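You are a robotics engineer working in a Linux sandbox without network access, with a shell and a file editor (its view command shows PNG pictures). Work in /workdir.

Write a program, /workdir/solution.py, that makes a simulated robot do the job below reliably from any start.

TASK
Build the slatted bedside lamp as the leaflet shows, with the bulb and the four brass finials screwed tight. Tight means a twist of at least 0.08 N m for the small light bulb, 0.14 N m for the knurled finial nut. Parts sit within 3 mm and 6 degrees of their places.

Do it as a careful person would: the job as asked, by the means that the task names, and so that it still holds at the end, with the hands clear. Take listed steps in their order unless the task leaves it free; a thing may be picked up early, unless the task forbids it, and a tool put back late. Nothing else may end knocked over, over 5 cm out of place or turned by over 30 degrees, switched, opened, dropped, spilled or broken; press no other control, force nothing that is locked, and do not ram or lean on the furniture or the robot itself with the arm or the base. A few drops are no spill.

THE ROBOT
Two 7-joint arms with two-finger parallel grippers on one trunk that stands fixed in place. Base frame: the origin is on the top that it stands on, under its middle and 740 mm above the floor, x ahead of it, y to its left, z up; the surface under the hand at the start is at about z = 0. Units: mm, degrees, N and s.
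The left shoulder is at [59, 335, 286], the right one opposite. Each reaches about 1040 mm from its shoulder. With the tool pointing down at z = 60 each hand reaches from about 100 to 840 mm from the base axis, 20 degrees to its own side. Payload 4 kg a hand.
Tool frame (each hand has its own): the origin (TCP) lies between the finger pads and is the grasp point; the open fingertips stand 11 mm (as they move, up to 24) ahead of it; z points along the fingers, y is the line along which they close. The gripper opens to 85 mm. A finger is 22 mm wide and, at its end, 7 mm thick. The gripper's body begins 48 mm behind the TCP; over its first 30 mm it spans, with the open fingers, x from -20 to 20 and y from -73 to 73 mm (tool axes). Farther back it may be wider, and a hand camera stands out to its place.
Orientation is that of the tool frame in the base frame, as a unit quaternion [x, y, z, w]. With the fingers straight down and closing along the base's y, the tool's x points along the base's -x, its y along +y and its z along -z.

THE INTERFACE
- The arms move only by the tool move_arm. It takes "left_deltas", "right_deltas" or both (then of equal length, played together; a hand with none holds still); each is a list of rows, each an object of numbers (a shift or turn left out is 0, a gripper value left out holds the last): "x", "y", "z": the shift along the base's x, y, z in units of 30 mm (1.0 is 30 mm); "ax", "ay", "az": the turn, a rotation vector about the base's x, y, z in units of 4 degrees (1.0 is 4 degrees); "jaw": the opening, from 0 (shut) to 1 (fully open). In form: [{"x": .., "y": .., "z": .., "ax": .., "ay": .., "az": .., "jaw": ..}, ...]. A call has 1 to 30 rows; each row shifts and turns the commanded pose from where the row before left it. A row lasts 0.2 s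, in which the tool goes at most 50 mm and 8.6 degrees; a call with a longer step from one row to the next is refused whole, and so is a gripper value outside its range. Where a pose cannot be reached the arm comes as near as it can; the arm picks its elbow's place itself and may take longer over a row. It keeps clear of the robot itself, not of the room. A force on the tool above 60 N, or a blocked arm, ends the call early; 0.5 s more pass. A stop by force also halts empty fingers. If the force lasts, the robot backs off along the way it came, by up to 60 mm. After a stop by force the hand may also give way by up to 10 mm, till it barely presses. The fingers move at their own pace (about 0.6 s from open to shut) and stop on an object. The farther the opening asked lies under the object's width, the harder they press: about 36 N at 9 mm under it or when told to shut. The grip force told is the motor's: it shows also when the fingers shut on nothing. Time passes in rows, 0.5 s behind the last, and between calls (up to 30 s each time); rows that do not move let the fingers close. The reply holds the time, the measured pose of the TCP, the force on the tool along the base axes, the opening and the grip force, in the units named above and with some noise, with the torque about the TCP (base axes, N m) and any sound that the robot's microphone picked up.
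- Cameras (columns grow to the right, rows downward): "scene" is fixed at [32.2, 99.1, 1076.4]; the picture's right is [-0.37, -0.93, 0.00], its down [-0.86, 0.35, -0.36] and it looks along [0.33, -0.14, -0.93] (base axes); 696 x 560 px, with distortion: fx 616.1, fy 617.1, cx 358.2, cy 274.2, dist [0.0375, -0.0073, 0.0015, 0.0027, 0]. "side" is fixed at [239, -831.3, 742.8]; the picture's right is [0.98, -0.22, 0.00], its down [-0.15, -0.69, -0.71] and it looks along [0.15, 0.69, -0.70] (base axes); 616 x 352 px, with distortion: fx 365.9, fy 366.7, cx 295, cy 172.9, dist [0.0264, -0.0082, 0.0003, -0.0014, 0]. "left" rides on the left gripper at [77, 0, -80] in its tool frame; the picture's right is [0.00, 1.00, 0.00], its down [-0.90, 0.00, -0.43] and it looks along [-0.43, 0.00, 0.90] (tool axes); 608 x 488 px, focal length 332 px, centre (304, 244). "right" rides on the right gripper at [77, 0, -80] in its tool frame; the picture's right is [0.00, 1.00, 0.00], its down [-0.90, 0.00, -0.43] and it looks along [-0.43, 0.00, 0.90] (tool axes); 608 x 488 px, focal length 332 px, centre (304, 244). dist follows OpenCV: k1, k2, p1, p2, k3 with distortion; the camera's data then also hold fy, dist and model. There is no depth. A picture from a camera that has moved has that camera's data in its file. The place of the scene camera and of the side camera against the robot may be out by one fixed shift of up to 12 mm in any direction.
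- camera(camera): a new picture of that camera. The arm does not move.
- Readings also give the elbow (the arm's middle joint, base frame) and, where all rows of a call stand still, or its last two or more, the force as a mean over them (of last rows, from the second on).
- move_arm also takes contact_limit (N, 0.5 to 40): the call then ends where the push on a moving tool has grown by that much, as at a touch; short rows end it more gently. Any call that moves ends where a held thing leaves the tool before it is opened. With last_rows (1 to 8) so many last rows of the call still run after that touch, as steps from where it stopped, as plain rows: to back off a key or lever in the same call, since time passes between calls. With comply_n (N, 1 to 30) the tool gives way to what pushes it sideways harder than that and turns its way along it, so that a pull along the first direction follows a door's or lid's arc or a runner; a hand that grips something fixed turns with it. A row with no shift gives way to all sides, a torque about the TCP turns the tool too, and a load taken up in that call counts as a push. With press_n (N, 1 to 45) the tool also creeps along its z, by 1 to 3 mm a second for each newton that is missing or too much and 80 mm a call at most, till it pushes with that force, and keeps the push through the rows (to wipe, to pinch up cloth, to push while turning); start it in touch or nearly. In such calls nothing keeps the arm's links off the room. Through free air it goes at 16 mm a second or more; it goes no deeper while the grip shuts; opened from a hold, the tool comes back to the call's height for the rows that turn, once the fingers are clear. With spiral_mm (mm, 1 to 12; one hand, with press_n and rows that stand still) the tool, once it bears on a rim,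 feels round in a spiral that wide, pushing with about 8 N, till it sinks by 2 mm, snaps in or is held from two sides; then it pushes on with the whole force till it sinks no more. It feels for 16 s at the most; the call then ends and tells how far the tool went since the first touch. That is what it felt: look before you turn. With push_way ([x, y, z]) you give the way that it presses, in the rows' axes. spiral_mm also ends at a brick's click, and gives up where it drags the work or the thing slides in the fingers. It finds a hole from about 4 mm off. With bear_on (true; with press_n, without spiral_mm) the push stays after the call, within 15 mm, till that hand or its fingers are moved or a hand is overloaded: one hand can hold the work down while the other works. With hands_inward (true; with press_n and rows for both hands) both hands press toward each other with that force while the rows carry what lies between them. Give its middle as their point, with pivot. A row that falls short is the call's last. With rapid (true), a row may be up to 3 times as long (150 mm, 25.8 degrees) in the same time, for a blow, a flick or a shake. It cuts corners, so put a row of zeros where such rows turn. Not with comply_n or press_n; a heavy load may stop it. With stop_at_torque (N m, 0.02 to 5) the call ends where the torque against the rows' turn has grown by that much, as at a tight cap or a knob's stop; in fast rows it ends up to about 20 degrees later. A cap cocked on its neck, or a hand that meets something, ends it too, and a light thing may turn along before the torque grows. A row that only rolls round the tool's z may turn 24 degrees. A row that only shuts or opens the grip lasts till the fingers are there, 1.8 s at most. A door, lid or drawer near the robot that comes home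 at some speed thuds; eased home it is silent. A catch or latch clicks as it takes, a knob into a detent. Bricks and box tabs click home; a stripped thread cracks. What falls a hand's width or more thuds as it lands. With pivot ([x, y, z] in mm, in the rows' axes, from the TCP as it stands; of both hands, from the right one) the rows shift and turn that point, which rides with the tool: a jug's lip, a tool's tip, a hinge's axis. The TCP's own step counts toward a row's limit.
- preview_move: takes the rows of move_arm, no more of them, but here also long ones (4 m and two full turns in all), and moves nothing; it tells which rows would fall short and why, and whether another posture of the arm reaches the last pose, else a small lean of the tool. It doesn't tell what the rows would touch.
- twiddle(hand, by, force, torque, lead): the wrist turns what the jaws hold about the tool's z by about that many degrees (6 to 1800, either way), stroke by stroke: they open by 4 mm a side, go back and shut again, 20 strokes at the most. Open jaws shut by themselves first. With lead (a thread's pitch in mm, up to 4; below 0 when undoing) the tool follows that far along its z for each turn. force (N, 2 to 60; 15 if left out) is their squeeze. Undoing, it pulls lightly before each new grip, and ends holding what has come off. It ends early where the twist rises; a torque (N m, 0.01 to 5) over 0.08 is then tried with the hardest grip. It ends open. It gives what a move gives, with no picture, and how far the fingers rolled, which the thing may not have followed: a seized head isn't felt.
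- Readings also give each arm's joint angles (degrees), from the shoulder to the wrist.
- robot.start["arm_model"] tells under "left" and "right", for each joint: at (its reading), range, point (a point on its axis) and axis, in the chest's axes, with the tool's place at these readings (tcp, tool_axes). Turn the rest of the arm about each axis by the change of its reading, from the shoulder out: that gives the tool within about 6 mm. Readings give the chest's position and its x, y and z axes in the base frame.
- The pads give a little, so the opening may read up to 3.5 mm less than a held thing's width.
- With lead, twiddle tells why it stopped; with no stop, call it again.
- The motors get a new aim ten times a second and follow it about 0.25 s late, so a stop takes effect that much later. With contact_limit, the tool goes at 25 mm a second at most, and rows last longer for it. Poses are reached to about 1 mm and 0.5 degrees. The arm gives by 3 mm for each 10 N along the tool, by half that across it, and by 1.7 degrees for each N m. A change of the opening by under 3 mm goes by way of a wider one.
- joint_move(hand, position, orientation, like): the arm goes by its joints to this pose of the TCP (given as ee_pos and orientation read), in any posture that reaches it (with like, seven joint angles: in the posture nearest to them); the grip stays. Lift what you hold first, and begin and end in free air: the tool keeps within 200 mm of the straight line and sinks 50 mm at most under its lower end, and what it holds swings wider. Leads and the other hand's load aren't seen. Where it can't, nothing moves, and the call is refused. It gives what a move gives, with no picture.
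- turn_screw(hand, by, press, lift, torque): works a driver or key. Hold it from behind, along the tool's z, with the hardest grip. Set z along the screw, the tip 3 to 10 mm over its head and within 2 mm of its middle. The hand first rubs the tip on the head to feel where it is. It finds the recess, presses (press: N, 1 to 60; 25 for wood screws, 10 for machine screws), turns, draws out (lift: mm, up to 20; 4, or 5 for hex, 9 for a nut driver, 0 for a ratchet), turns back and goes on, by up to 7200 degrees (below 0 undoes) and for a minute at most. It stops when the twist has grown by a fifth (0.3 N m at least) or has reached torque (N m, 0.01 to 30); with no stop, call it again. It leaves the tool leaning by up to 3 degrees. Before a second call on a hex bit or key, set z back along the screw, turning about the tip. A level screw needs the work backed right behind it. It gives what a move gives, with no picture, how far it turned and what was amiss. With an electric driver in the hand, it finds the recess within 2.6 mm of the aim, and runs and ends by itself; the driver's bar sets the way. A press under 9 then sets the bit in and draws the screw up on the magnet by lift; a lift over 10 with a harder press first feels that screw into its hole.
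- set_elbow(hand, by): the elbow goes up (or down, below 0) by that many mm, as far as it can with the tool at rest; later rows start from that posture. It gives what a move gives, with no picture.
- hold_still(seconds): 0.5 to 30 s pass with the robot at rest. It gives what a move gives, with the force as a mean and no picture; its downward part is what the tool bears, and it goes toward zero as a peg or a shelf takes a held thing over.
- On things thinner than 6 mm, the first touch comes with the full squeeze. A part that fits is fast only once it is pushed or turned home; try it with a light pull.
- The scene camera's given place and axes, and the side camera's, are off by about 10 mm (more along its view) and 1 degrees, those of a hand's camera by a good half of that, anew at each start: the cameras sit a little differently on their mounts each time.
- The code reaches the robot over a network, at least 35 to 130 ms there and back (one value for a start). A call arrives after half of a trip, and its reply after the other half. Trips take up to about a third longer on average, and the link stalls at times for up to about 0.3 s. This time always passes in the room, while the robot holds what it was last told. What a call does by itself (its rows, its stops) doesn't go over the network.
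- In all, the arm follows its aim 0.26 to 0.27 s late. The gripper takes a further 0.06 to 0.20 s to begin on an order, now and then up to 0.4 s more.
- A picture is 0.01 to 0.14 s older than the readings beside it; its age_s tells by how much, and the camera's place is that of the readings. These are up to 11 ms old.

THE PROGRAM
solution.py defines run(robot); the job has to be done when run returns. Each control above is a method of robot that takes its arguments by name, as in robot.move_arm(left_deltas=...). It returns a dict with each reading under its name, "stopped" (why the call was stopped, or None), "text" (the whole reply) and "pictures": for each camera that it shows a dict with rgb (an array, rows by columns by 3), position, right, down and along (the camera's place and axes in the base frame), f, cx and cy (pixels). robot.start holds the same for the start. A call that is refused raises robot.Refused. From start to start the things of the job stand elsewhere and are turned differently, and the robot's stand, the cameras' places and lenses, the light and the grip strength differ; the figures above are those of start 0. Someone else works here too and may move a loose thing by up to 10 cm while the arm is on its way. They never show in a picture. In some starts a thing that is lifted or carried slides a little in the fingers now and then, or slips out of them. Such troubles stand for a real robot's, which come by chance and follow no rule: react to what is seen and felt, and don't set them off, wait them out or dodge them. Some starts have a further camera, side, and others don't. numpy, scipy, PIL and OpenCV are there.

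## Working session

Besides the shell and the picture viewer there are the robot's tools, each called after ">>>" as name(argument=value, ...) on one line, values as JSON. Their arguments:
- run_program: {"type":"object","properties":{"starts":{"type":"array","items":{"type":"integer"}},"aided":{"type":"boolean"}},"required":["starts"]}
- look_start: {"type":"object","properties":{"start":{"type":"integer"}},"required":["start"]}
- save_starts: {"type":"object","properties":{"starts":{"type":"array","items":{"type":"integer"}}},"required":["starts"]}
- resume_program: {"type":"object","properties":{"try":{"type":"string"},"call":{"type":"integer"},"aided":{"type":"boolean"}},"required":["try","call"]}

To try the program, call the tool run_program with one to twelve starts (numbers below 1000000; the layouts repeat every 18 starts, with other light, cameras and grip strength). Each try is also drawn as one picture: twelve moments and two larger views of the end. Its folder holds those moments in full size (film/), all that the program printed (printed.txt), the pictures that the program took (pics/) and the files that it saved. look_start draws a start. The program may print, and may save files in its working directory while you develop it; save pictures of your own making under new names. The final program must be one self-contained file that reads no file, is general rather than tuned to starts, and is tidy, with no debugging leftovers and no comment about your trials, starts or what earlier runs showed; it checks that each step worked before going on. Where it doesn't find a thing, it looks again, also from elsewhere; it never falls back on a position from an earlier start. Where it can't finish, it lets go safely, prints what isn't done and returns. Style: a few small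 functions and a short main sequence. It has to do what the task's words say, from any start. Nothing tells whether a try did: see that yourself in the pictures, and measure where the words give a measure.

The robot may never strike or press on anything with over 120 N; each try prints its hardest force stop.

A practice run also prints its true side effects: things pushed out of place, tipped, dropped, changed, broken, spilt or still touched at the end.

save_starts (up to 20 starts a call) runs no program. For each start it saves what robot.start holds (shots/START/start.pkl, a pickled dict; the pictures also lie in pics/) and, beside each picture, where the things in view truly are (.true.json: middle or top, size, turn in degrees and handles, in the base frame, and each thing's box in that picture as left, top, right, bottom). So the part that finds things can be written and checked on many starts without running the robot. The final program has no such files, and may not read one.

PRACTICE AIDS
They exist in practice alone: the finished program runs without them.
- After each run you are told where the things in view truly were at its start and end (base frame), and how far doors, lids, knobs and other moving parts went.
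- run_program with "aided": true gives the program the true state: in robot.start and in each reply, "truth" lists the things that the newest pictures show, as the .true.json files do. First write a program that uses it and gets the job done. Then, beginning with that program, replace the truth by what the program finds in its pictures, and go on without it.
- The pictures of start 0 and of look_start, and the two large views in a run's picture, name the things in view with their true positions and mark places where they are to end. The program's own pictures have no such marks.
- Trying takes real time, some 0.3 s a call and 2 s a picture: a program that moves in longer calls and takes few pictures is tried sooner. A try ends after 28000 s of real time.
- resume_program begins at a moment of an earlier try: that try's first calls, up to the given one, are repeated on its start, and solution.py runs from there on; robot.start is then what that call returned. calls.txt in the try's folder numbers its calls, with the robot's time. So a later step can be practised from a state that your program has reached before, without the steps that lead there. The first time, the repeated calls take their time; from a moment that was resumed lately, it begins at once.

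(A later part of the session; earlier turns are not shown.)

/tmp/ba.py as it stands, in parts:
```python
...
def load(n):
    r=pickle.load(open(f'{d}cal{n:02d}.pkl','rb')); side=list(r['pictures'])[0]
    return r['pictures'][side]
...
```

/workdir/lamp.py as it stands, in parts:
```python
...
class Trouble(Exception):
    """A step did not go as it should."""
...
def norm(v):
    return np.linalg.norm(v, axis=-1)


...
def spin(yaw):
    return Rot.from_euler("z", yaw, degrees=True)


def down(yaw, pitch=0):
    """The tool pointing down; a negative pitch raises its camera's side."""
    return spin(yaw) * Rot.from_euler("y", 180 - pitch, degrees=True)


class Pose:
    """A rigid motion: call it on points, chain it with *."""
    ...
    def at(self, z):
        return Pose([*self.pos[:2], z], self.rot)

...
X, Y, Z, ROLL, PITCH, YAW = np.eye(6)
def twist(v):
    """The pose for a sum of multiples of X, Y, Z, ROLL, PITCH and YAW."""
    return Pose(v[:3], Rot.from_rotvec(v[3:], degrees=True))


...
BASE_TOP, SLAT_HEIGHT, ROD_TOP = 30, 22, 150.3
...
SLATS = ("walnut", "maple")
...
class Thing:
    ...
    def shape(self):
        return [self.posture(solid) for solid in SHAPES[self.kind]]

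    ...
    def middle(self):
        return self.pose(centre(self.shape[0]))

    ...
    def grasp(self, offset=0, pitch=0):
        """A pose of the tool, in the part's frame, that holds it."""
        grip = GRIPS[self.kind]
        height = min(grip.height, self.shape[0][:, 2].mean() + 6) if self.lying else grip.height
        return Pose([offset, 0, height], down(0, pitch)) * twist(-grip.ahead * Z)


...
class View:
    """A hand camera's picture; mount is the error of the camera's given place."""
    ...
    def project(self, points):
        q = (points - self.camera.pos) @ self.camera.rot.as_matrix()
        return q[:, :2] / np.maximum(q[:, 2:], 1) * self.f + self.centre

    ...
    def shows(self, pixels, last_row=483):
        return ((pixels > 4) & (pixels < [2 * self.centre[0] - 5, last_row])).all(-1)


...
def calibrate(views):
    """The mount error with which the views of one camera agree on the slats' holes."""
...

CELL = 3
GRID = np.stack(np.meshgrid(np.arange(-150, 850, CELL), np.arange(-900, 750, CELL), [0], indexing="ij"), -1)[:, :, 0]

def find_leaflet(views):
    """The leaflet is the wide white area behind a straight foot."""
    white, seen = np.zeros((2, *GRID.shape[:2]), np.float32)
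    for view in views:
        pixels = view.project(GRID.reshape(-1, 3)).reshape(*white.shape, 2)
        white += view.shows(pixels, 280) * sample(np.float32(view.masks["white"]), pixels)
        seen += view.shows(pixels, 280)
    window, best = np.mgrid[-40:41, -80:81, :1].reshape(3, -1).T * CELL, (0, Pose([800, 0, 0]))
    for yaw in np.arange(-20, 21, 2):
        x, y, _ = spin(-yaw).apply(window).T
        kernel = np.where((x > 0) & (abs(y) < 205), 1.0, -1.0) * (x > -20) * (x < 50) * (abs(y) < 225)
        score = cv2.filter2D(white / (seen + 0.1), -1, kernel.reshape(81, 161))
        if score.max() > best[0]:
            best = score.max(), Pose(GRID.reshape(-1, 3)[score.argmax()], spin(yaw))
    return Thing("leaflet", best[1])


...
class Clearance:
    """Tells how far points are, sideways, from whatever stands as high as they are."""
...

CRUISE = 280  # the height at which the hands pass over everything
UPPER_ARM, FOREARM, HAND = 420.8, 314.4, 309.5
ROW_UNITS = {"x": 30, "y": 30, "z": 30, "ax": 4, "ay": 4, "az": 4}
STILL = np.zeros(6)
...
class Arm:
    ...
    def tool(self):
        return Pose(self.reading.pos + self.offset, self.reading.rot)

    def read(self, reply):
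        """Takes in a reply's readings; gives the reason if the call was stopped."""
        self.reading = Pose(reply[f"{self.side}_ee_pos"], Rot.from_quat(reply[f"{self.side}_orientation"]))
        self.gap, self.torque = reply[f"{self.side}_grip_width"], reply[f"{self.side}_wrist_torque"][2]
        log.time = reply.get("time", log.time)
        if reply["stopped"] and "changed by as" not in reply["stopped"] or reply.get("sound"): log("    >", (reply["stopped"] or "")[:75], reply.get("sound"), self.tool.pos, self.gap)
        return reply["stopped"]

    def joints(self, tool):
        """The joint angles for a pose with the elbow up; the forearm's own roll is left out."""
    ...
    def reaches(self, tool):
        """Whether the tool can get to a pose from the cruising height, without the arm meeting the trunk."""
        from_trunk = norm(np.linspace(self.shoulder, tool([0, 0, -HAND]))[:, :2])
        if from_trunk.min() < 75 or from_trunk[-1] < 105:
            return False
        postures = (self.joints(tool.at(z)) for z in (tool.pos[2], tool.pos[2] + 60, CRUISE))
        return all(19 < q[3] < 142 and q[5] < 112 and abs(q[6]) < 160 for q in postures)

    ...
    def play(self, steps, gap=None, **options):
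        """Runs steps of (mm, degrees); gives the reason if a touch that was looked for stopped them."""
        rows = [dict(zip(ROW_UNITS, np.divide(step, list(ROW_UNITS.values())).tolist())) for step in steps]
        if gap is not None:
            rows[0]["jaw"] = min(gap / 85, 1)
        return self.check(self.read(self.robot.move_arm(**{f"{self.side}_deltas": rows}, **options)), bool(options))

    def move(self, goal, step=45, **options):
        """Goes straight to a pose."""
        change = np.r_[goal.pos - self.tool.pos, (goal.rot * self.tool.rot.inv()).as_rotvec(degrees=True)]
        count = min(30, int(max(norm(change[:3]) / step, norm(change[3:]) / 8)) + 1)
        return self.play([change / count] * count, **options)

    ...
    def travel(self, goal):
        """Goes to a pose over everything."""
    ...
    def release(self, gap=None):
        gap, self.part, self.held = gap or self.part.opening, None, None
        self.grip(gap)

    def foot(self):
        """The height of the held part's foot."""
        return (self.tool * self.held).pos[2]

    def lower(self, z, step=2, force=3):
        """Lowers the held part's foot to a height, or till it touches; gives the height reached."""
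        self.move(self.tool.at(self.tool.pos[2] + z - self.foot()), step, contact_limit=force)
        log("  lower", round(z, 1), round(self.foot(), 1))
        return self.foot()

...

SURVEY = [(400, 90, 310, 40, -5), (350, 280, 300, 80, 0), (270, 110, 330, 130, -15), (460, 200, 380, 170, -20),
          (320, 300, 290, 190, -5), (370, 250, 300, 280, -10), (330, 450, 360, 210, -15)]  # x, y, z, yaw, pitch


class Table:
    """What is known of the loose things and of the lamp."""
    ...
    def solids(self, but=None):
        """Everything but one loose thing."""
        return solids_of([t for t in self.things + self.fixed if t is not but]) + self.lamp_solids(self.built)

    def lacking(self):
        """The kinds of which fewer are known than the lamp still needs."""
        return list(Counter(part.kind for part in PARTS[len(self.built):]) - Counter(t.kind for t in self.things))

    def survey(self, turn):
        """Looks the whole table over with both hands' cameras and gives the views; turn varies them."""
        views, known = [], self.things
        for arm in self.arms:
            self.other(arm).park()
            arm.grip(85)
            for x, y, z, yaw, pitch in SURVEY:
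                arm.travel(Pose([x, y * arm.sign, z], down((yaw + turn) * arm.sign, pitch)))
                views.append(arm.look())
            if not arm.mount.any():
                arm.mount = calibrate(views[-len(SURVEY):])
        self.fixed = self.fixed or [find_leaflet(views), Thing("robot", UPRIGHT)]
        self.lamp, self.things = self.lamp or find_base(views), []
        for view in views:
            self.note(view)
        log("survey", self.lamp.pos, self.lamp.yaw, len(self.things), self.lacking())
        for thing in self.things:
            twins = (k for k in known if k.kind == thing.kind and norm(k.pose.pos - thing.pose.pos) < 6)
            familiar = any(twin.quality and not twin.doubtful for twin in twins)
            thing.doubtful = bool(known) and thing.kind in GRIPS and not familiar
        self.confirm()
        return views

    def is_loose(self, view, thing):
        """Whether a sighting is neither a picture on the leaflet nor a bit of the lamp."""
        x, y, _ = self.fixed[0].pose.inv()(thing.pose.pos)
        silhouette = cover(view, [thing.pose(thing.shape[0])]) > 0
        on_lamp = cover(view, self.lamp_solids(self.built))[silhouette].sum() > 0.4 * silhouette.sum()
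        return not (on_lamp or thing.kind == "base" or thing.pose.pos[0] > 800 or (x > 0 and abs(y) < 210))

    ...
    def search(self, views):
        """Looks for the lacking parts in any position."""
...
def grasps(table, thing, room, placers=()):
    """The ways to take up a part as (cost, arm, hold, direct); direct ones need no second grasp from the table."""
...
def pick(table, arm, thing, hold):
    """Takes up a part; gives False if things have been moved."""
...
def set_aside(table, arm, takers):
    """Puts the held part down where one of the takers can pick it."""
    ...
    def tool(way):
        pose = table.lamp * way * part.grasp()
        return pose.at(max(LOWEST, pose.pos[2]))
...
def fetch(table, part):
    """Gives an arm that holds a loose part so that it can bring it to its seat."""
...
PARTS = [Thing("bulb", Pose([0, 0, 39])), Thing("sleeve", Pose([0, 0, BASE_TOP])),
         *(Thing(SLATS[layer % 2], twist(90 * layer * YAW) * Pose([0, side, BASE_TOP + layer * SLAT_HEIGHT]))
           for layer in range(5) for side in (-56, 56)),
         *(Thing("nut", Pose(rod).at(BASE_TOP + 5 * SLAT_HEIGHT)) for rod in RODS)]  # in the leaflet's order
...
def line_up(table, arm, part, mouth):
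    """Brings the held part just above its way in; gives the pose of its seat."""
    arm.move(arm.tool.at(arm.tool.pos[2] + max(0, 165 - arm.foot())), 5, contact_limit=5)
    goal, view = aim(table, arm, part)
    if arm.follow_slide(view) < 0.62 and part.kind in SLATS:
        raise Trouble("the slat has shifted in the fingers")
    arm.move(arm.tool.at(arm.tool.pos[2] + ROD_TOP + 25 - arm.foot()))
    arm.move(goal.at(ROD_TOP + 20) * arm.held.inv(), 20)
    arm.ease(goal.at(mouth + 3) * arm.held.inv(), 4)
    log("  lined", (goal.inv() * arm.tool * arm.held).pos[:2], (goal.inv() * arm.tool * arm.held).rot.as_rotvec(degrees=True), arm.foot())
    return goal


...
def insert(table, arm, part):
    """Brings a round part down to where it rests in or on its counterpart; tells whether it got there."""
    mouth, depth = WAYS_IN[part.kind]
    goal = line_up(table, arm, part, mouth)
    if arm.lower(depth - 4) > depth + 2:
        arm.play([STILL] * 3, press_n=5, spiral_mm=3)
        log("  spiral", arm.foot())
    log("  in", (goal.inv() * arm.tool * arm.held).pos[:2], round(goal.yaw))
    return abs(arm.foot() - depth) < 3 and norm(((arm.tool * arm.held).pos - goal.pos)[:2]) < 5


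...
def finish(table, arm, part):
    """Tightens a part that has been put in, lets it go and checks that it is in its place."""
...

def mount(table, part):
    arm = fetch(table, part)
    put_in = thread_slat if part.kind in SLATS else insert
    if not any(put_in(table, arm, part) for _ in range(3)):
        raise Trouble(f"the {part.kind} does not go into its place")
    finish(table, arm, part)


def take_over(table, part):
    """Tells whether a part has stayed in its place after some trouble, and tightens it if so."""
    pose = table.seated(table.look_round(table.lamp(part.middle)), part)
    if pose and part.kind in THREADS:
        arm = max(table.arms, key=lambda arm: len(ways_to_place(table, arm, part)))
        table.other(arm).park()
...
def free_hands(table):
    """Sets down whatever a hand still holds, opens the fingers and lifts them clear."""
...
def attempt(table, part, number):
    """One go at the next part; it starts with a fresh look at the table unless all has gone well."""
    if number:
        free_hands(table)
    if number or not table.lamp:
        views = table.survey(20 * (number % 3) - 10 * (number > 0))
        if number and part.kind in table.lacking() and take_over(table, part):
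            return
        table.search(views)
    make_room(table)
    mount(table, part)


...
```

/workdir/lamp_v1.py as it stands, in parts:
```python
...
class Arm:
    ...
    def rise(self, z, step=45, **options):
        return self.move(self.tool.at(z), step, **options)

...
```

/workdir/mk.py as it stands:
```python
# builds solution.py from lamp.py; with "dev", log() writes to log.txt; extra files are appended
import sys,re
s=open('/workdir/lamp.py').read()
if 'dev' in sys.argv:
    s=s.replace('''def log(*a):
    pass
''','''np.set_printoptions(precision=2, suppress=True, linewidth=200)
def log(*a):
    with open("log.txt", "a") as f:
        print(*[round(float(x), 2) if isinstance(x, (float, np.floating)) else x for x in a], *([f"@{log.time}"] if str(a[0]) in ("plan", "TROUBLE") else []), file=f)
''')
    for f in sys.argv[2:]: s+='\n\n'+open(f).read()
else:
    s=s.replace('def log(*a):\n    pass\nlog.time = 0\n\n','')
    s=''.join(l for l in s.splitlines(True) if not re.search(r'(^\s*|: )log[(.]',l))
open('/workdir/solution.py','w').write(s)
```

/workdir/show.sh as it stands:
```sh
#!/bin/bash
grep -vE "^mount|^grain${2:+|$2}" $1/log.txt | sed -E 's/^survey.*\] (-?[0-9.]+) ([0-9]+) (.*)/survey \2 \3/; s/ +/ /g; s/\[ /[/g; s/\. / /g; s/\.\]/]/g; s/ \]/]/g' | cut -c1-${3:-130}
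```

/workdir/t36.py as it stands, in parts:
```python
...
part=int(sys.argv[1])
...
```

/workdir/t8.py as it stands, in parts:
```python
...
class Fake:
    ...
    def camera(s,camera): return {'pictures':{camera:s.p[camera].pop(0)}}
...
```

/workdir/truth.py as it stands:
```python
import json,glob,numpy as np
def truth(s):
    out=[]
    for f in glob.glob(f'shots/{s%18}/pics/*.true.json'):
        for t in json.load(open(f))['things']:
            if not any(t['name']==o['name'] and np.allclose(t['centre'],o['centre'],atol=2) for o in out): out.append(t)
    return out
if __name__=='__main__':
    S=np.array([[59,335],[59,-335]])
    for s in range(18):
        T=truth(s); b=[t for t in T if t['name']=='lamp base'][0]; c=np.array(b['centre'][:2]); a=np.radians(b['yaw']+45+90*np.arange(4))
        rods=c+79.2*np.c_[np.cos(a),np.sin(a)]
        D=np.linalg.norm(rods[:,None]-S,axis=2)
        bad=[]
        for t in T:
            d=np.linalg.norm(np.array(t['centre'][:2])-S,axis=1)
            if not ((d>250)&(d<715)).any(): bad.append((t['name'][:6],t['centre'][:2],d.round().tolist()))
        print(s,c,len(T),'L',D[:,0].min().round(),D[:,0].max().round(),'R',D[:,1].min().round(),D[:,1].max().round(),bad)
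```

View /workdir/v/e43.png

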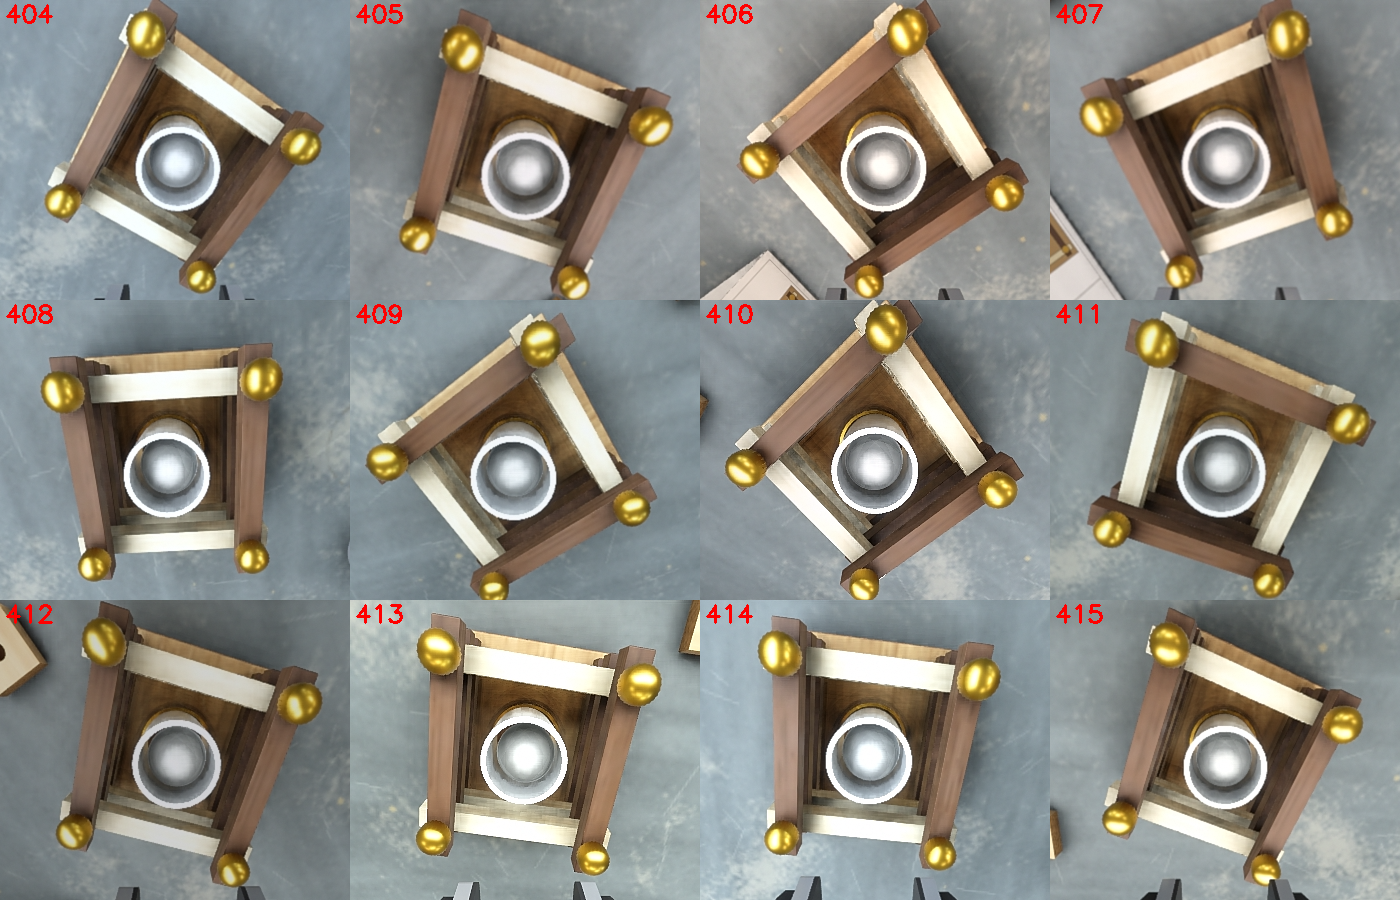

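```bash
cd /workdir && awk '$2>1175 && $2<1215' runs/043_start408/calls.txt; grep -h -B1 -A1 "  spiral" runs/04[23]*/log.txt | grep -E "lower|spiral|  in|>" | sed -E 's/ +> .*(sank|gives up|gave up|drag).*/ \1/; s/ +/ /g' | tr -d '\n' | sed -E 's/ in (\[[^]]*\]) -?[0-9]+/ \1\n/g' | head -50; cat runs/04[23]*/log.txt | grep -c "lower 142"
```

```text
616 1176.0 s joint_move
617 1176.8 s move_arm
618 1176.9 s camera
619 1178.1 s move_arm
620 1179.7 s move_arm
621 1180.5 s move_arm
622 1181.4 s move_arm
623 1182.4 s move_arm
624 1183.2 s move_arm
625 1184.5 s move_arm
626 1201.9 s move_arm
627 1202.9 s move_arm
628 1204.2 s move_arm
629 1208.0 s joint_move
630 1208.8 s move_arm
631 1208.8 s camera
 sank spiral 30.05 [0.8 0.83]
 sank spiral 145.57 [0.27 1.04]
 sank spiral 29.58 [-0.26 0.72]
 sank spiral 145.93 [-0.54 -0.07]
 sank spiral 145.47 [-0.67 -0.47]
 sank spiral 148.41 [-1.72 -0.55]
 sank spiral 146.07 [-1.11 0.49]
 sank spiral 146.05 [-1.12 0.18]
 sank spiral 145.28 [-0.06 0.41]
 sank spiral 145.99 [-0.95 1.03]
 sank spiral 145.12 [0.43 0.45]
 sank spiral 145.45 [-0.22 0.78]
 sank spiral 145.75 [-1.61 0.67]
 sank spiral 145.86 [-0.12 0.08]
 lower 26 36.6 spiral 29.92 [ 0.24 -1.16]
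 sank spiral 146.4 [-1.95 0.33]
 lower 142 149.3 spiral 145.49 [7.04 5.11]
 lower 142 150.7 spiral 145.47 [-2.5 -2.27]
 lower 26 36.2 spiral 29.23 [0.7 0.44]
 sank spiral 146.3 [-0.92 2.08]
 lower 142 149.0 spiral 145.18 [ 8.96 -0.73]
 sank spiral 145.62 [-0.42 -0.3 ]
 sank spiral 145.21 [ 0.81 -1.25]
 sank spiral 29.75 [0.01 1.07]
 sank spiral 46.89 [-0.09 -2.08]
 sank spiral 145.68 [3.75 0.72]
 sank spiral 145.93 [-1.2 0.65]
 sank spiral 146.13 [-0.75 0.12]
 sank spiral 46.88 [0.15 0.48]
 sank spiral 30.17 [-1.63 -1.56]
 sank spiral 145.66 [-1.78 -0.33]
 sank spiral 145.46 [0.7 3.79]
 sank spiral 145.27 [0.15 1.55]
70
```

```bash
cd /workdir && cat > probe_lift.py <<'EOF'
def state(arm, r):
    t = arm.robot.camera(camera=arm.side).get("truth", [])
    log(" ", arm.tool.pos, r[f"{arm.side}_ft_force"], arm.gap, (r["stopped"] or "")[:110], [(x["centre"], x["yaw"], x.get("tilt")) for x in t if "base" in x["name"] or "finial" in x["name"] and norm(np.array(x["centre"][:2]) - arm.tool.pos[:2]) < 30])

def run(robot):
    log("text", robot.start["text"][:420])
    table = Table(robot)
    arm = table.arms[1]
    state(arm, robot.start)
    r = robot.move_arm(right_deltas=[{"z": 5 / 30}] * 4, contact_limit=5); arm.read(r); state(arm, r)
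    for i in range(5):
        r = robot.move_arm(right_deltas=[{"z": (4 if i < 2 else 20) / 30}]); arm.read(r); state(arm, r)
EOF
python mk.py dev probe_lift.py
```

```text
(no output)
```

>>> resume_program(try="043_start408", call=626, aided=true)

```text
start 408: the program ran to its end; ended at 1207 s after 13 calls; force stops 0; side effects: lamp finial is still touched; picture: runs/044_start408/film.png
truly, at the start (base frame, mm): lamp base middle [268.0, -140.0, 75.0], turned 90.0 degrees; frosted sleeve middle [571.0, -388.0, 52.0], turned -134.0 degrees; walnut slat middle [398.0, 316.0, 11.0], turned 39.0 degrees; walnut slat middle [216.0, 141.0, 11.0], turned 2.0 degrees; maple slat middle [408.0, -580.0, 11.0], turned 180.0 degrees; maple slat middle [203.0, -400.0, 11.0], turned 169.0 degrees; walnut slat middle [257.0, 210.0, 11.0], turned -13.0 degrees; walnut slat middle [299.0, 98.0, 11.0], turned -5.0 degrees; maple slat middle [573.0, -288.0, 11.0], turned 179.0 degrees; maple slat middle [375.0, -299.0, 11.0], turned -166.0 degrees; walnut slat middle [287.0, 34.0, 11.0], turned 4.0 degrees; walnut slat middle [328.0, -28.0, 11.0], turned -4.0 degrees; small light bulb middle [513.0, -148.0, 39.0], turned 149.0 degrees; knurled finial nut middle [409.0, -104.0, 11.0], turned 162.0 degrees; knurled finial nut middle [415.0, -153.0, 11.0], turned 160.0 degrees; knurled finial nut middle [423.0, 157.0, 11.0], turned -93.0 degrees
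truly, at the end (base frame, mm): lamp base middle [260.0, -143.0, 75.0], turned 87.0 degrees; frosted sleeve middle [262.0, -144.0, 82.0], turned -35.0 degrees; walnut slat middle [204.0, -140.0, 129.0], turned -93.0 degrees; walnut slat middle [316.0, -146.0, 85.0], turned 87.0 degrees; maple slat middle [264.0, -87.0, 107.0], turned 177.0 degrees; maple slat middle [258.0, -199.0, 63.0], turned -3.0 degrees; walnut slat middle [316.0, -146.0, 129.0], turned 87.0 degrees; walnut slat middle [204.0, -140.0, 85.0], turned -93.0 degrees; maple slat middle [257.0, -199.0, 107.0], turned 177.0 degrees; maple slat middle [263.0, -87.0, 63.0], turned 177.0 degrees; walnut slat middle [205.0, -141.0, 41.0], turned -93.0 degrees; walnut slat middle [316.0, -146.0, 41.0], turned -93.0 degrees; small light bulb middle [260.0, -143.0, 78.0], turned 127.0 degrees; knurled finial nut middle [207.0, -84.0, 151.0], turned 93.0 degrees; knurled finial nut middle [202.0, -195.0, 226.0], turned 130.0 degrees; knurled finial nut middle [423.0, 157.0, 11.0], turned -93.0 degrees
```

```bash
cd /workdir; cut -c1-420 $(ls -d runs/04* | tail -1)/log.txt
```

```text
text time: 1201.9
left_ee_pos: [300.3, 619.7, 330.0]
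left_orientation: [1.0, -0.002, -0.001, 0.001]
left_ft_force: [-0.8, 1.1, 0.1]
left_mean force: [-0.01, 0.0, -0.04]
left_wrist_torque: [0.0, 0.0, -0.02]
left_grip_width: 33.8
left_finger_force: 0.0
left_joint angles: [-49.4, 9.4, 1.4, 91.9, -0.2, 78.9, 51.0]
left_elbow: [100.2, 385.4, 702.5]
right_ee_pos: [201.3, -196.1, 173.2]
right_orientation: [1.0, -0.01, 0.001, 0.0
  [ 201.3 -196.1  173.2] [-0.4, -0.3, 6.8] 22.0  [([260.0, -143.0, 75.0], 87.0, 0), ([202.0, -196.0, 157.0], 130.0, 0)]
  [ 201.4 -195.8  173.3] [0.2, -0.2, 0.0] 22.0 stopped in row 2 (right hand): the force on the tool changed by as much as was asked; the commanded pose now l [([260.0, -143.0, 75.0], 87.0, 0), ([202.0, -196.0, 157.0], 130.0, 0)]
  [ 201.6 -194.9  177.3] [-0.8, -2.1, -0.5] 22.0  [([260.0, -143.0, 75.0], 87.0, 0), ([202.0, -195.0, 161.0], 130.0, 0)]
  [ 201.7 -194.6  181.6] [-0.9, 0.0, -1.0] 22.0  [([260.0, -143.0, 75.0], 87.0, 0), ([202.0, -195.0, 165.0], 130.0, 0)]
  [ 201.2 -194.7  201.6] [0.0, 0.1, -1.1] 22.0  [([260.0, -143.0, 75.0], 87.0, 0), ([201.0, -195.0, 185.0], 130.0, 0)]
  [ 202.  -194.8  221.5] [0.0, -0.5, 0.5] 22.0  [([260.0, -143.0, 75.0], 87.0, 0), ([202.0, -195.0, 205.0], 130.0, 0)]
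  [ 202.4 -195.5  242.1] [1.3, 0.9, 0.7] 22.0  [([260.0, -143.0, 75.0], 87.0, 0), ([202.0, -195.0, 226.0], 130.0, 0)]
```

```bash
cd /workdir && python - <<'EOF'
s=open('lamp.py').read()
def rep(a,b,n=1):
    global s
    assert s.count(a)==n,(s.count(a),a)
    s=s.replace(a,b)
rep('''    def lower(self, z, step=2, force=3):''','''    def rise(self):
        """Lifts the held part gently till its foot is over the rods; tells whether something held it back."""
        return self.move(self.tool.at(self.tool.pos[2] + max(0, ROD_TOP + 15 - self.foot())), 5, contact_limit=5)

    def lower(self, z, step=2, force=3):''')
rep('''    arm.move(arm.tool.at(arm.tool.pos[2] + max(0, 165 - arm.foot())), 5, contact_limit=5)
''','''    arm.rise()
''',2)
rep('''    if arm.lower(depth - 4) > depth + 2:
        arm.play([STILL] * 3, press_n=5, spiral_mm=3)
''','''    if arm.lower(depth - 4) > depth + 2:
        arm.play([STILL] * 3, press_n=7)
        log("  push", arm.foot())
    if arm.foot() > depth + 2:
        arm.play([STILL] * 3, press_n=5, spiral_mm=3)
''')
rep('''norm(((arm.tool * arm.held).pos - goal.pos)[:2]) < 5''','''norm(((arm.tool * arm.held).pos - goal.pos)[:2]) < 10''')
rep('''def mount(table, part):
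    arm = fetch(table, part)
    put_in = thread_slat if part.kind in SLATS else insert
    if not any(put_in(table, arm, part) for _ in range(3)):
        raise Trouble(f"the {part.kind} does not go into its place")
    finish(table, arm, part)
''','''def mount(table, part):
    """Fetches a loose part and fixes it in its seat; one that sticks on its way in is let go there."""
    arm = fetch(table, part)
    put_in = thread_slat if part.kind in SLATS else insert
    for _ in range(3):
        if put_in(table, arm, part):
            return finish(table, arm, part)
        arm.move(arm.tool * twist(-4 * Z), 2)
        if arm.rise():
            arm.release()
            break
    raise Trouble(f"the {part.kind} does not go into its place")
''')
open('lamp.py','w').write(s)
EOF
./show.sh runs/043_start404 "turn " 170 | sed -n 62,90p; grep -h "  slide" runs/04[23]*/log.txt | awk '$2<17' | sed -E 's/.*\] +(-?[0-9.]+) ([0-9.]+) \[.*/\2/' | sort -n | head -20 | tr '\n' ' '; awk '$2>578 && $2<592' runs/043_start404/calls.txt; ls runs/043_start404/pics | grep png | sort -n | awk -F_ '$1>195 && $1<240' | tr '\n' ' '
```

```text
plan walnut [282 79] left -175 True 12 [10 0 30] 0 25.41 @550.3
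 seen True [-0.12 0.5] -0.02 0.98
 seen False [-0.02 -0.07] -0.0 0.98
 at [0.8 -0.02 -0.63]
 held 16.0 [-0.18 0.53] 0.12 0.86
 lamp [377.76 -50.34] 81.24 0.78
 slide 16.0 [-0 0 0.18] 0.0 0.61 [-0.47 -0.78 -0.08]
TROUBLE the slat has shifted in the fingers @589.2
 aside [210 0 0] 45.0 39.73
 slide 16.0 [0 -0 -0.25] 0.0 0.78 [-0.82 -1.16 -0.37]
 lower -6 -0.3
survey 14 []
 inspect walnut [212 1 11] 4 False [212 -0 11] 0 0.99
plan walnut [212 -0] right -135 True 8 [0 0 30] 0 43.94 @723.6
 seen True [-0.53 -0.49] -0.03 0.99
 seen True [0.08 0.03] 0.02 1.0
 at [0.77 0.2 -0.4]
 held 16.2 [0.41 -0.14] -0.04 0.98
 lamp [378.25 -49.83] 81.43 0.83
 slide 16.2 [-0 0 -0.23] 0.0 0.91 [0.07 0.19 -0.03]
 lined [0.25 -0.24] [0.18 -0.07 0.34] 152.95
 lower 130 149.2
 lower 130 136.4
 lower 130 132.0
 lower 92.3 91.3
 lamp [378.69 -49.63] 81.12 0.71
 check 1 [0.33 0.59 -0.86] 1.0
plan maple [313 -235] right -184 True 7 [0 0 30] 0 55.68 @791.4
 seen True [-0.09 -0.09] -0.02 1.0
0.44 0.61 0.62 0.66 0.7 0.71 0.71 0.71 0.74 0.74 0.75 0.75 0.76 0.77 0.77 0.78 0.81 0.82 0.82 0.83 295 578.4 s move_arm
296 581.8 s move_arm
297 582.9 s move_arm
298 588.4 s joint_move
299 589.2 s move_arm
300 589.3 s camera
301 590.5 s move_arm
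302 591.5 s move_arm
198_right.png 203_right.png 209_right.png 215_right.png 218_right.png 226_right.png 232_right.png 
```

```bash
cd /workdir && sed -i 's/arm.follow_slide(view) < 0.62/arm.follow_slide(view) < 0.57/' lamp.py && cat > t42.py <<'EOF'
from t9 import *
T=table(0); arm=T.arms[0]
OUT=[(580,330,360,190,-15),(560,520,340,200,-15),(450,600,350,240,-10),(300,600,350,280,-10),(280,560,330,330,-10),(260,170,330,10,-10)]
def cover_(poses,turn):
  cnt=np.zeros(GRID.shape[:2],int)
  for sign in (1,-1):
    for x,y,z,yaw,pitch in poses:
        tool=Pose([x,y*sign,z],down((yaw+turn)*sign,pitch))
        R=tool.rot.as_matrix()
        pic=dict(position=tool([77,0,-80]),right=R@[0,1,0],down=R@[-.9,0,-.43]/norm(np.array([.9,.43])),along=R@[-.43,0,.9]/norm(np.array([.9,.43])),cx=304,cy=244,f=332,rgb=np.zeros((488,608,3),np.uint8))
        v=View(pic,np.zeros(6)); cnt+=v.shows(v.project(GRID.reshape(-1,3)),280).reshape(cnt.shape)
  return cnt
for p in OUT+SURVEY:
    print(p,[arm.joints(Pose(p[:3],down(p[3]+t,p[4]))).round()[[3,5,6]] for t in (-10,30)])
cnt=cover_(SURVEY,10)+cover_(OUT,10)
print('    ',*[f'{int(y)//10:4d}' for y in GRID[0,::-25,1]])
for i in range(len(GRID)-1,-1,-20): print(f'{GRID[i,0,0]:4d}',*[f'{c:4d}' for c in cnt[i,::-25]])
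EOF
python t42.py; python - <<'EOF'
import json,numpy as np
c=json.load(open('/workdir/start0/pics/000_side.json')); print(c)
EOF
```

```text
(580, 330, 360, 190, -15) [array([77., 70., -1.]), array([ 73.,  76., -49.])]
(560, 520, 340, 200, -15) [array([78., 68., 13.]), array([ 76.,  71., -37.])]
(450, 600, 350, 240, -10) [array([ 82.,  74., -19.]), array([ 77.,  80., -63.])]
(300, 600, 350, 280, -10) [array([ 98.,  74., -50.]), array([ 93.,  81., -92.])]
(280, 560, 330, 330, -10) [array([ 101.,   79., -106.]), array([  96.,   85., -142.])]
(260, 170, 330, 10, -10) [array([104.,  85., 148.]), array([107.,  81., 113.])]
(400, 90, 310, 40, -5) [array([ 85.,  80., 118.]), array([89., 75., 79.])]
(350, 280, 300, 80, 0) [array([108.,  72.,  99.]), array([108.,  72.,  59.])]
(270, 110, 330, 130, -15) [array([113.,  63.,  19.]), array([112.,  65., -39.])]
(460, 200, 380, 170, -20) [array([96., 63.,  2.]), array([ 92.,  71., -53.])]
(320, 300, 290, 190, -5) [array([118.,  66.,  -9.]), array([116.,  67., -54.])]
(370, 250, 300, 280, -10) [array([ 103.,   76., -117.]), array([  98.,   81., -151.])]
(330, 450, 360, 210, -15) [array([110.,  68.,   4.]), array([108.,  73., -51.])]
       74   67   59   52   44   37   29   22   14    7   -1   -8  -16  -23  -31  -38  -46  -53  -61  -68  -76  -83
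 849    0    0    0    1    1    2    2    1    1    1    0    1    1    1    2    2    1    1    0    1    0    0
 789    0    1    2    3    3    3    2    2    1    1    2    1    1    2    2    3    3    3    2    1    0    0
 729    1    3    4    4    4    4    5    3    3    4    4    4    4    3    5    5    4    4    4    3    0    0
 669    3    4    4    4    5    6    6    5    3    5    6    5    3    5    6    6    5    4    4    4    3    1
 609    4    4    5    5    6    6    7    6    6    5    4    5    7    5    6    6    6    5    5    4    3    2
 549    3    4    6    6    6    6    6    7    7    6    4    7    7    6    6    5    6    6    6    4    3    2
 489    3    5    6    5    4    6    6    7    8    6    6    6    9    7    6    6    4    5    6    5    3    3
 429    5    6    6    4    4    6    6    8    8    8   10    8    8    8    6    6    4    5    6    6    4    4
 369    5    5    5    5    3    4    5    5    7    8    8    7    8    5    5    4    3    5    5    5    5    4
 309    4    4    5    4    4    5    5    7    8    6    8    6    8    7    5    5    3    4    5    4    4    5
 249    4    4    5    4    4    6    7    7    8    5    6    5    8    7    7    6    4    4    5    4    4    3
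 189    4    4    5    5    4    6    5    6    6    5    4    5    6    6    5    6    4    5    5    4    4    3
 129    4    4    5    4    3    4    5    6    5    4    4    4    5    6    5    4    3    4    5    4    4    0
  69    2    3    2    2    3    3    4    3    5    3    0    3    5    3    4    3    3    2    2    3    2    0
   9    0    1    1    1    3    3    3    1    1    0    0    0    1    1    3    4    2    1    1    1    0    0
 -51    0    1    1    1    1    1    0    0    0    0    0    0    0    0    0    1    1    1    1    1    0    0
-111    0    0    0    0    0    0    0    0    0    0    0    0    0    0    0    0    0    0    0    0    0    0
{'position': [239.0, -831.3, 742.8], 'right': [0.9761, -0.2171, 0.0], 'down': [-0.1528, -0.6868, -0.7106], 'along': [0.1543, 0.6937, -0.7036], 'f': 365.9, 'cx': 295.0, 'cy': 172.9, 'fy': 366.7, 'dist': [0.0264, -0.0082, 0.0003, -0.0014, 0], 'model': 'radial', 'age_s': 0.04}
```

View /workdir/start0/pics/000_side.png

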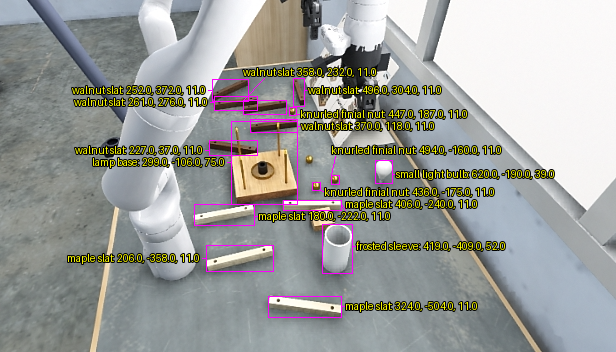

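```bash
cd /workdir && python - <<'EOF'
s=open('lamp.py').read()
def rep(a,b,n=1):
    global s
    assert s.count(a)==n,(s.count(a),a)
    s=s.replace(a,b)
rep('''SURVEY = [(400, 90, 310, 40, -5), (350, 280, 300, 80, 0), (270, 110, 330, 130, -15), (460, 200, 380, 170, -20),
          (320, 300, 290, 190, -5), (370, 250, 300, 280, -10), (330, 450, 360, 210, -15)]  # x, y, z, yaw, pitch
''','''# Where the left hand looks from, as x, y, z, yaw and pitch; the right hand mirrors it.
SURVEY = [(400, 90, 310, 40, -5), (350, 280, 300, 80, 0), (270, 110, 330, 130, -15), (460, 200, 380, 170, -20),
          (320, 300, 290, 190, -5), (370, 250, 300, 280, -10), (330, 450, 360, 210, -15)]
OUTSKIRTS = [(580, 330, 360, 190, -15), (560, 520, 340, 200, -15), (450, 560, 350, 240, -15),
             (300, 560, 350, 280, -15), (280, 540, 330, 320, -10)]
''')
rep('''    def survey(self, turn):
        """Looks the whole table over with both hands' cameras and gives the views; turn varies them."""''',
'''    def survey(self, stations, turn):
        """Looks the table over with both hands' cameras and gives the views; turn varies them."""''')
rep('''            for x, y, z, yaw, pitch in SURVEY:''','''            for x, y, z, yaw, pitch in stations:''')
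rep('''calibrate(views[-len(SURVEY):])''','''calibrate(views[-len(stations):])''')
rep('''        views = table.survey(20 * (number % 3) - 10 * (number > 0))''','''        views = table.survey(SURVEY + OUTSKIRTS * (number > 1), 20 * (number % 3) - 10 * (number > 0))''')
rep('''        """Whether the tool can get to a pose from the cruising height, without the arm meeting the trunk."""''',
    '''        """Whether the tool can get to a pose from the cruising height, clear of the trunk and of the wall."""''')
rep('''        if from_trunk.min() < 75 or from_trunk[-1] < 105:''','''        if from_trunk.min() < 75 or from_trunk[-1] < 105 or tool([[0, 0, 0], [108, 0, -90]])[:, 0].max() > FAR_EDGE:''')
rep('''UPPER_ARM, FOREARM, HAND =''','''FAR_EDGE = 800  # of the table, with the wall behind it
UPPER_ARM, FOREARM, HAND =''')
rep('''thing.pose.pos[0] > 800 or''','''thing.pose.pos[0] > FAR_EDGE or''')
rep('''    window, best = np.mgrid[-40:41, -80:81, :1].reshape(3, -1).T * CELL, (0, Pose([800, 0, 0]))''',
    '''    window, best = np.mgrid[-40:41, -80:81, :1].reshape(3, -1).T * CELL, (0, Pose([FAR_EDGE, 0, 0]))''')
rep('''FAR_EDGE = 800  # of the table, with the wall behind it
''','')
rep('''CELL = 3
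''','''FAR_EDGE = 800  # of the table, with the wall behind it
CELL = 3
''')
rep('''CRUISE = 280  # the height''','''CRUISE = 280  # the height''')
open('lamp.py','w').write(s)
EOF
cat > probe_corner.py <<'EOF'
def run(robot):
    table = Table(robot)
    table.survey(SURVEY, 0)
    for part, place, tilt in ((PARTS[-1], (660, 560, 25), 35), (PARTS[0], (600, -650, 20), 40)):
        things = sorted((t for t in table.things if t.kind == part.kind), key=lambda t: norm(t.pose.pos - place))
        arm = table.arms[place[1] < 0]
        room = Clearance(table.solids(things[0]))
        _, _, hold, _ = min((g for g in grasps(table, things[0], room, [arm]) if g[1] is arm), key=lambda g: g[0])
        pick(table, arm, things[0], hold)
        arm.travel(Pose(place, spin(180)) * twist(-tilt * PITCH) * part.grasp())
        arm.release(); arm.play([STILL] * 5); arm.move(arm.tool.at(CRUISE))
    for number in (1, 2):
        views = table.survey(SURVEY + OUTSKIRTS * (number > 1), 20 * (number % 3) - 10 * (number > 0))
        table.search(views)
        log("RESULT", number, table.lacking(), [(t.kind, t.middle.round().tolist()) for t in table.things if t.kind not in SLATS])
    for kind, part in (("bulb", PARTS[0]), ("nut", PARTS[-1])):
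        table.things = [t for t in table.things if t.kind != kind or norm(t.middle) > 720]
        try:
            arm = fetch(table, part); log("FETCHED", kind); set_aside(table, arm, table.arms)
        except Trouble as trouble:
            log("TROUBLE", trouble); free_hands(table)
EOF
python mk.py && awk 'length>120{print FNR": "length": "$0}' solution.py; python mk.py dev probe_corner.py
```

```text
(no output)
```

>>> run_program(starts=[406,415], aided=true)

```text
start 406: the program crashed; ended at 119 s after 67 calls; force stops 0; side effects: lamp finial is still touched; picture: runs/045_start406/film.png
truly, at the start (base frame, mm): lamp base middle [394.0, -101.0, 75.0], turned 179.0 degrees; frosted sleeve middle [364.0, -259.0, 52.0], turned 177.0 degrees; walnut slat middle [219.0, 275.0, 11.0], turned 45.0 degrees; walnut slat middle [369.0, 260.0, 11.0], turned 89.0 degrees; maple slat middle [272.0, -549.0, 11.0], turned 116.0 degrees; maple slat middle [252.0, -351.0, 11.0], turned -159.0 degrees; walnut slat middle [225.0, 84.0, 11.0], turned 2.0 degrees; walnut slat middle [452.0, 163.0, 11.0], turned -60.0 degrees; maple slat middle [602.0, -207.0, 11.0], turned 171.0 degrees; maple slat middle [559.0, -352.0, 11.0], turned 48.0 degrees; walnut slat middle [329.0, 34.0, 11.0], turned -4.0 degrees; walnut slat middle [205.0, -138.0, 11.0], turned 60.0 degrees; small light bulb middle [526.0, -37.0, 39.0], turned -160.0 degrees; knurled finial nut middle [423.0, 274.0, 11.0], turned 67.0 degrees; knurled finial nut middle [436.0, 56.0, 11.0], turned 132.0 degrees; knurled finial nut middle [516.0, -103.0, 11.0], turned 118.0 degrees
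truly, at the end (base frame, mm): lamp base middle [394.0, -101.0, 75.0], turned 179.0 degrees; frosted sleeve middle [364.0, -259.0, 52.0], turned 177.0 degrees; walnut slat middle [219.0, 275.0, 11.0], turned 45.0 degrees; walnut slat middle [369.0, 260.0, 11.0], turned 89.0 degrees; maple slat middle [272.0, -549.0, 11.0], turned 116.0 degrees; maple slat middle [252.0, -351.0, 11.0], turned -159.0 degrees; walnut slat middle [225.0, 84.0, 11.0], turned 2.0 degrees; walnut slat middle [452.0, 163.0, 11.0], turned -60.0 degrees; maple slat middle [602.0, -207.0, 11.0], turned 171.0 degrees; maple slat middle [559.0, -352.0, 11.0], turned 48.0 degrees; walnut slat middle [329.0, 34.0, 11.0], turned -4.0 degrees; walnut slat middle [205.0, -138.0, 11.0], turned 60.0 degrees; small light bulb middle [526.0, -37.0, 39.0], turned -160.0 degrees; knurled finial nut middle [430.0, 200.0, 264.0], turned 115.0 degrees; knurled finial nut middle [436.0, 56.0, 11.0], turned 132.0 degrees; knurled finial nut middle [516.0, -103.0, 11.0], turned 118.0 degrees
Traceback (most recent call last):
  File "solution.py", line 1331, in run
    arm.travel(Pose(place, spin(180)) * twist(-tilt * PITCH) * part.grasp())
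    ~~~~~~~~~~^^^^^^^^^^^^^^^^^^^^^^^^^^^^^^^^^^^^^^^^^^^^^^^^^^^^^^^^^^^^^^
  File "solution.py", line 638, in travel
    raise Trouble("the arm finds no way")
<run_path>.Trouble: the arm finds no way

start 415: the program crashed; ended at 122 s after 67 calls; force stops 0; side effects: lamp finial is still touched; picture: runs/045_start415/film.png
truly, at the start (base frame, mm): lamp base middle [350.0, 71.0, 75.0], turned -14.0 degrees; frosted sleeve middle [421.0, -327.0, 52.0], turned -82.0 degrees; walnut slat middle [434.0, 472.0, 11.0], turned -87.0 degrees; walnut slat middle [204.0, 384.0, 11.0], turned 176.0 degrees; maple slat middle [246.0, -182.0, 11.0], turned 174.0 degrees; maple slat middle [455.0, -221.0, 11.0], turned 12.0 degrees; walnut slat middle [245.0, 314.0, 11.0], turned 178.0 degrees; walnut slat middle [516.0, 482.0, 11.0], turned 99.0 degrees; maple slat middle [217.0, 33.0, 11.0], turned 84.0 degrees; maple slat middle [321.0, -117.0, 11.0], turned 172.0 degrees; walnut slat middle [260.0, 245.0, 11.0], turned 2.0 degrees; walnut slat middle [492.0, 78.0, 11.0], turned 90.0 degrees; small light bulb middle [305.0, -330.0, 39.0], turned 136.0 degrees; knurled finial nut middle [511.0, 224.0, 11.0], turned 31.0 degrees; knurled finial nut middle [438.0, 324.0, 11.0], turned -107.0 degrees; knurled finial nut middle [172.0, 24.0, 11.0], turned 8.0 degrees
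truly, at the end (base frame, mm): lamp base middle [350.0, 71.0, 75.0], turned -14.0 degrees; frosted sleeve middle [421.0, -327.0, 52.0], turned -82.0 degrees; walnut slat middle [434.0, 472.0, 11.0], turned -87.0 degrees; walnut slat middle [204.0, 384.0, 11.0], turned 176.0 degrees; maple slat middle [246.0, -182.0, 11.0], turned 174.0 degrees; maple slat middle [455.0, -221.0, 11.0], turned 12.0 degrees; walnut slat middle [245.0, 314.0, 11.0], turned 178.0 degrees; walnut slat middle [516.0, 482.0, 11.0], turned 99.0 degrees; maple slat middle [217.0, 33.0, 11.0], turned 84.0 degrees; maple slat middle [321.0, -117.0, 11.0], turned 172.0 degrees; walnut slat middle [260.0, 245.0, 11.0], turned 2.0 degrees; walnut slat middle [492.0, 78.0, 11.0], turned 90.0 degrees; small light bulb middle [305.0, -330.0, 39.0], turned 136.0 degrees; knurled finial nut middle [511.0, 224.0, 11.0], turned 31.0 degrees; knurled finial nut middle [430.0, 200.0, 262.0], turned -111.0 degrees; knurled finial nut middle [172.0, 24.0, 11.0], turned 8.0 degrees
Traceback (most recent call last):
  File "solution.py", line 1331, in run
    arm.travel(Pose(place, spin(180)) * twist(-tilt * PITCH) * part.grasp())
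    ~~~~~~~~~~^^^^^^^^^^^^^^^^^^^^^^^^^^^^^^^^^^^^^^^^^^^^^^^^^^^^^^^^^^^^^^
  File "solution.py", line 638, in travel
    raise Trouble("the arm finds no way")
<run_path>.Trouble: the arm finds no way
```

```bash
cd /workdir; for d in runs/045*; do echo $d; ./show.sh $d "seen| at |slide|lower" 260; done
```

```text
runs/045_start406
survey 18 []
 held 21.5 [0.11 0.37] 0.0 0.84
 refused [675.77 560 280] 35.0
 refused [675.77 560 280] 35.0
runs/045_start415
survey 17 []
 held 21.6 [-0.11 0.45] 0.0 0.81
 refused [675.77 560 280] 35.0
 refused [675.77 560 280] 35.0
```

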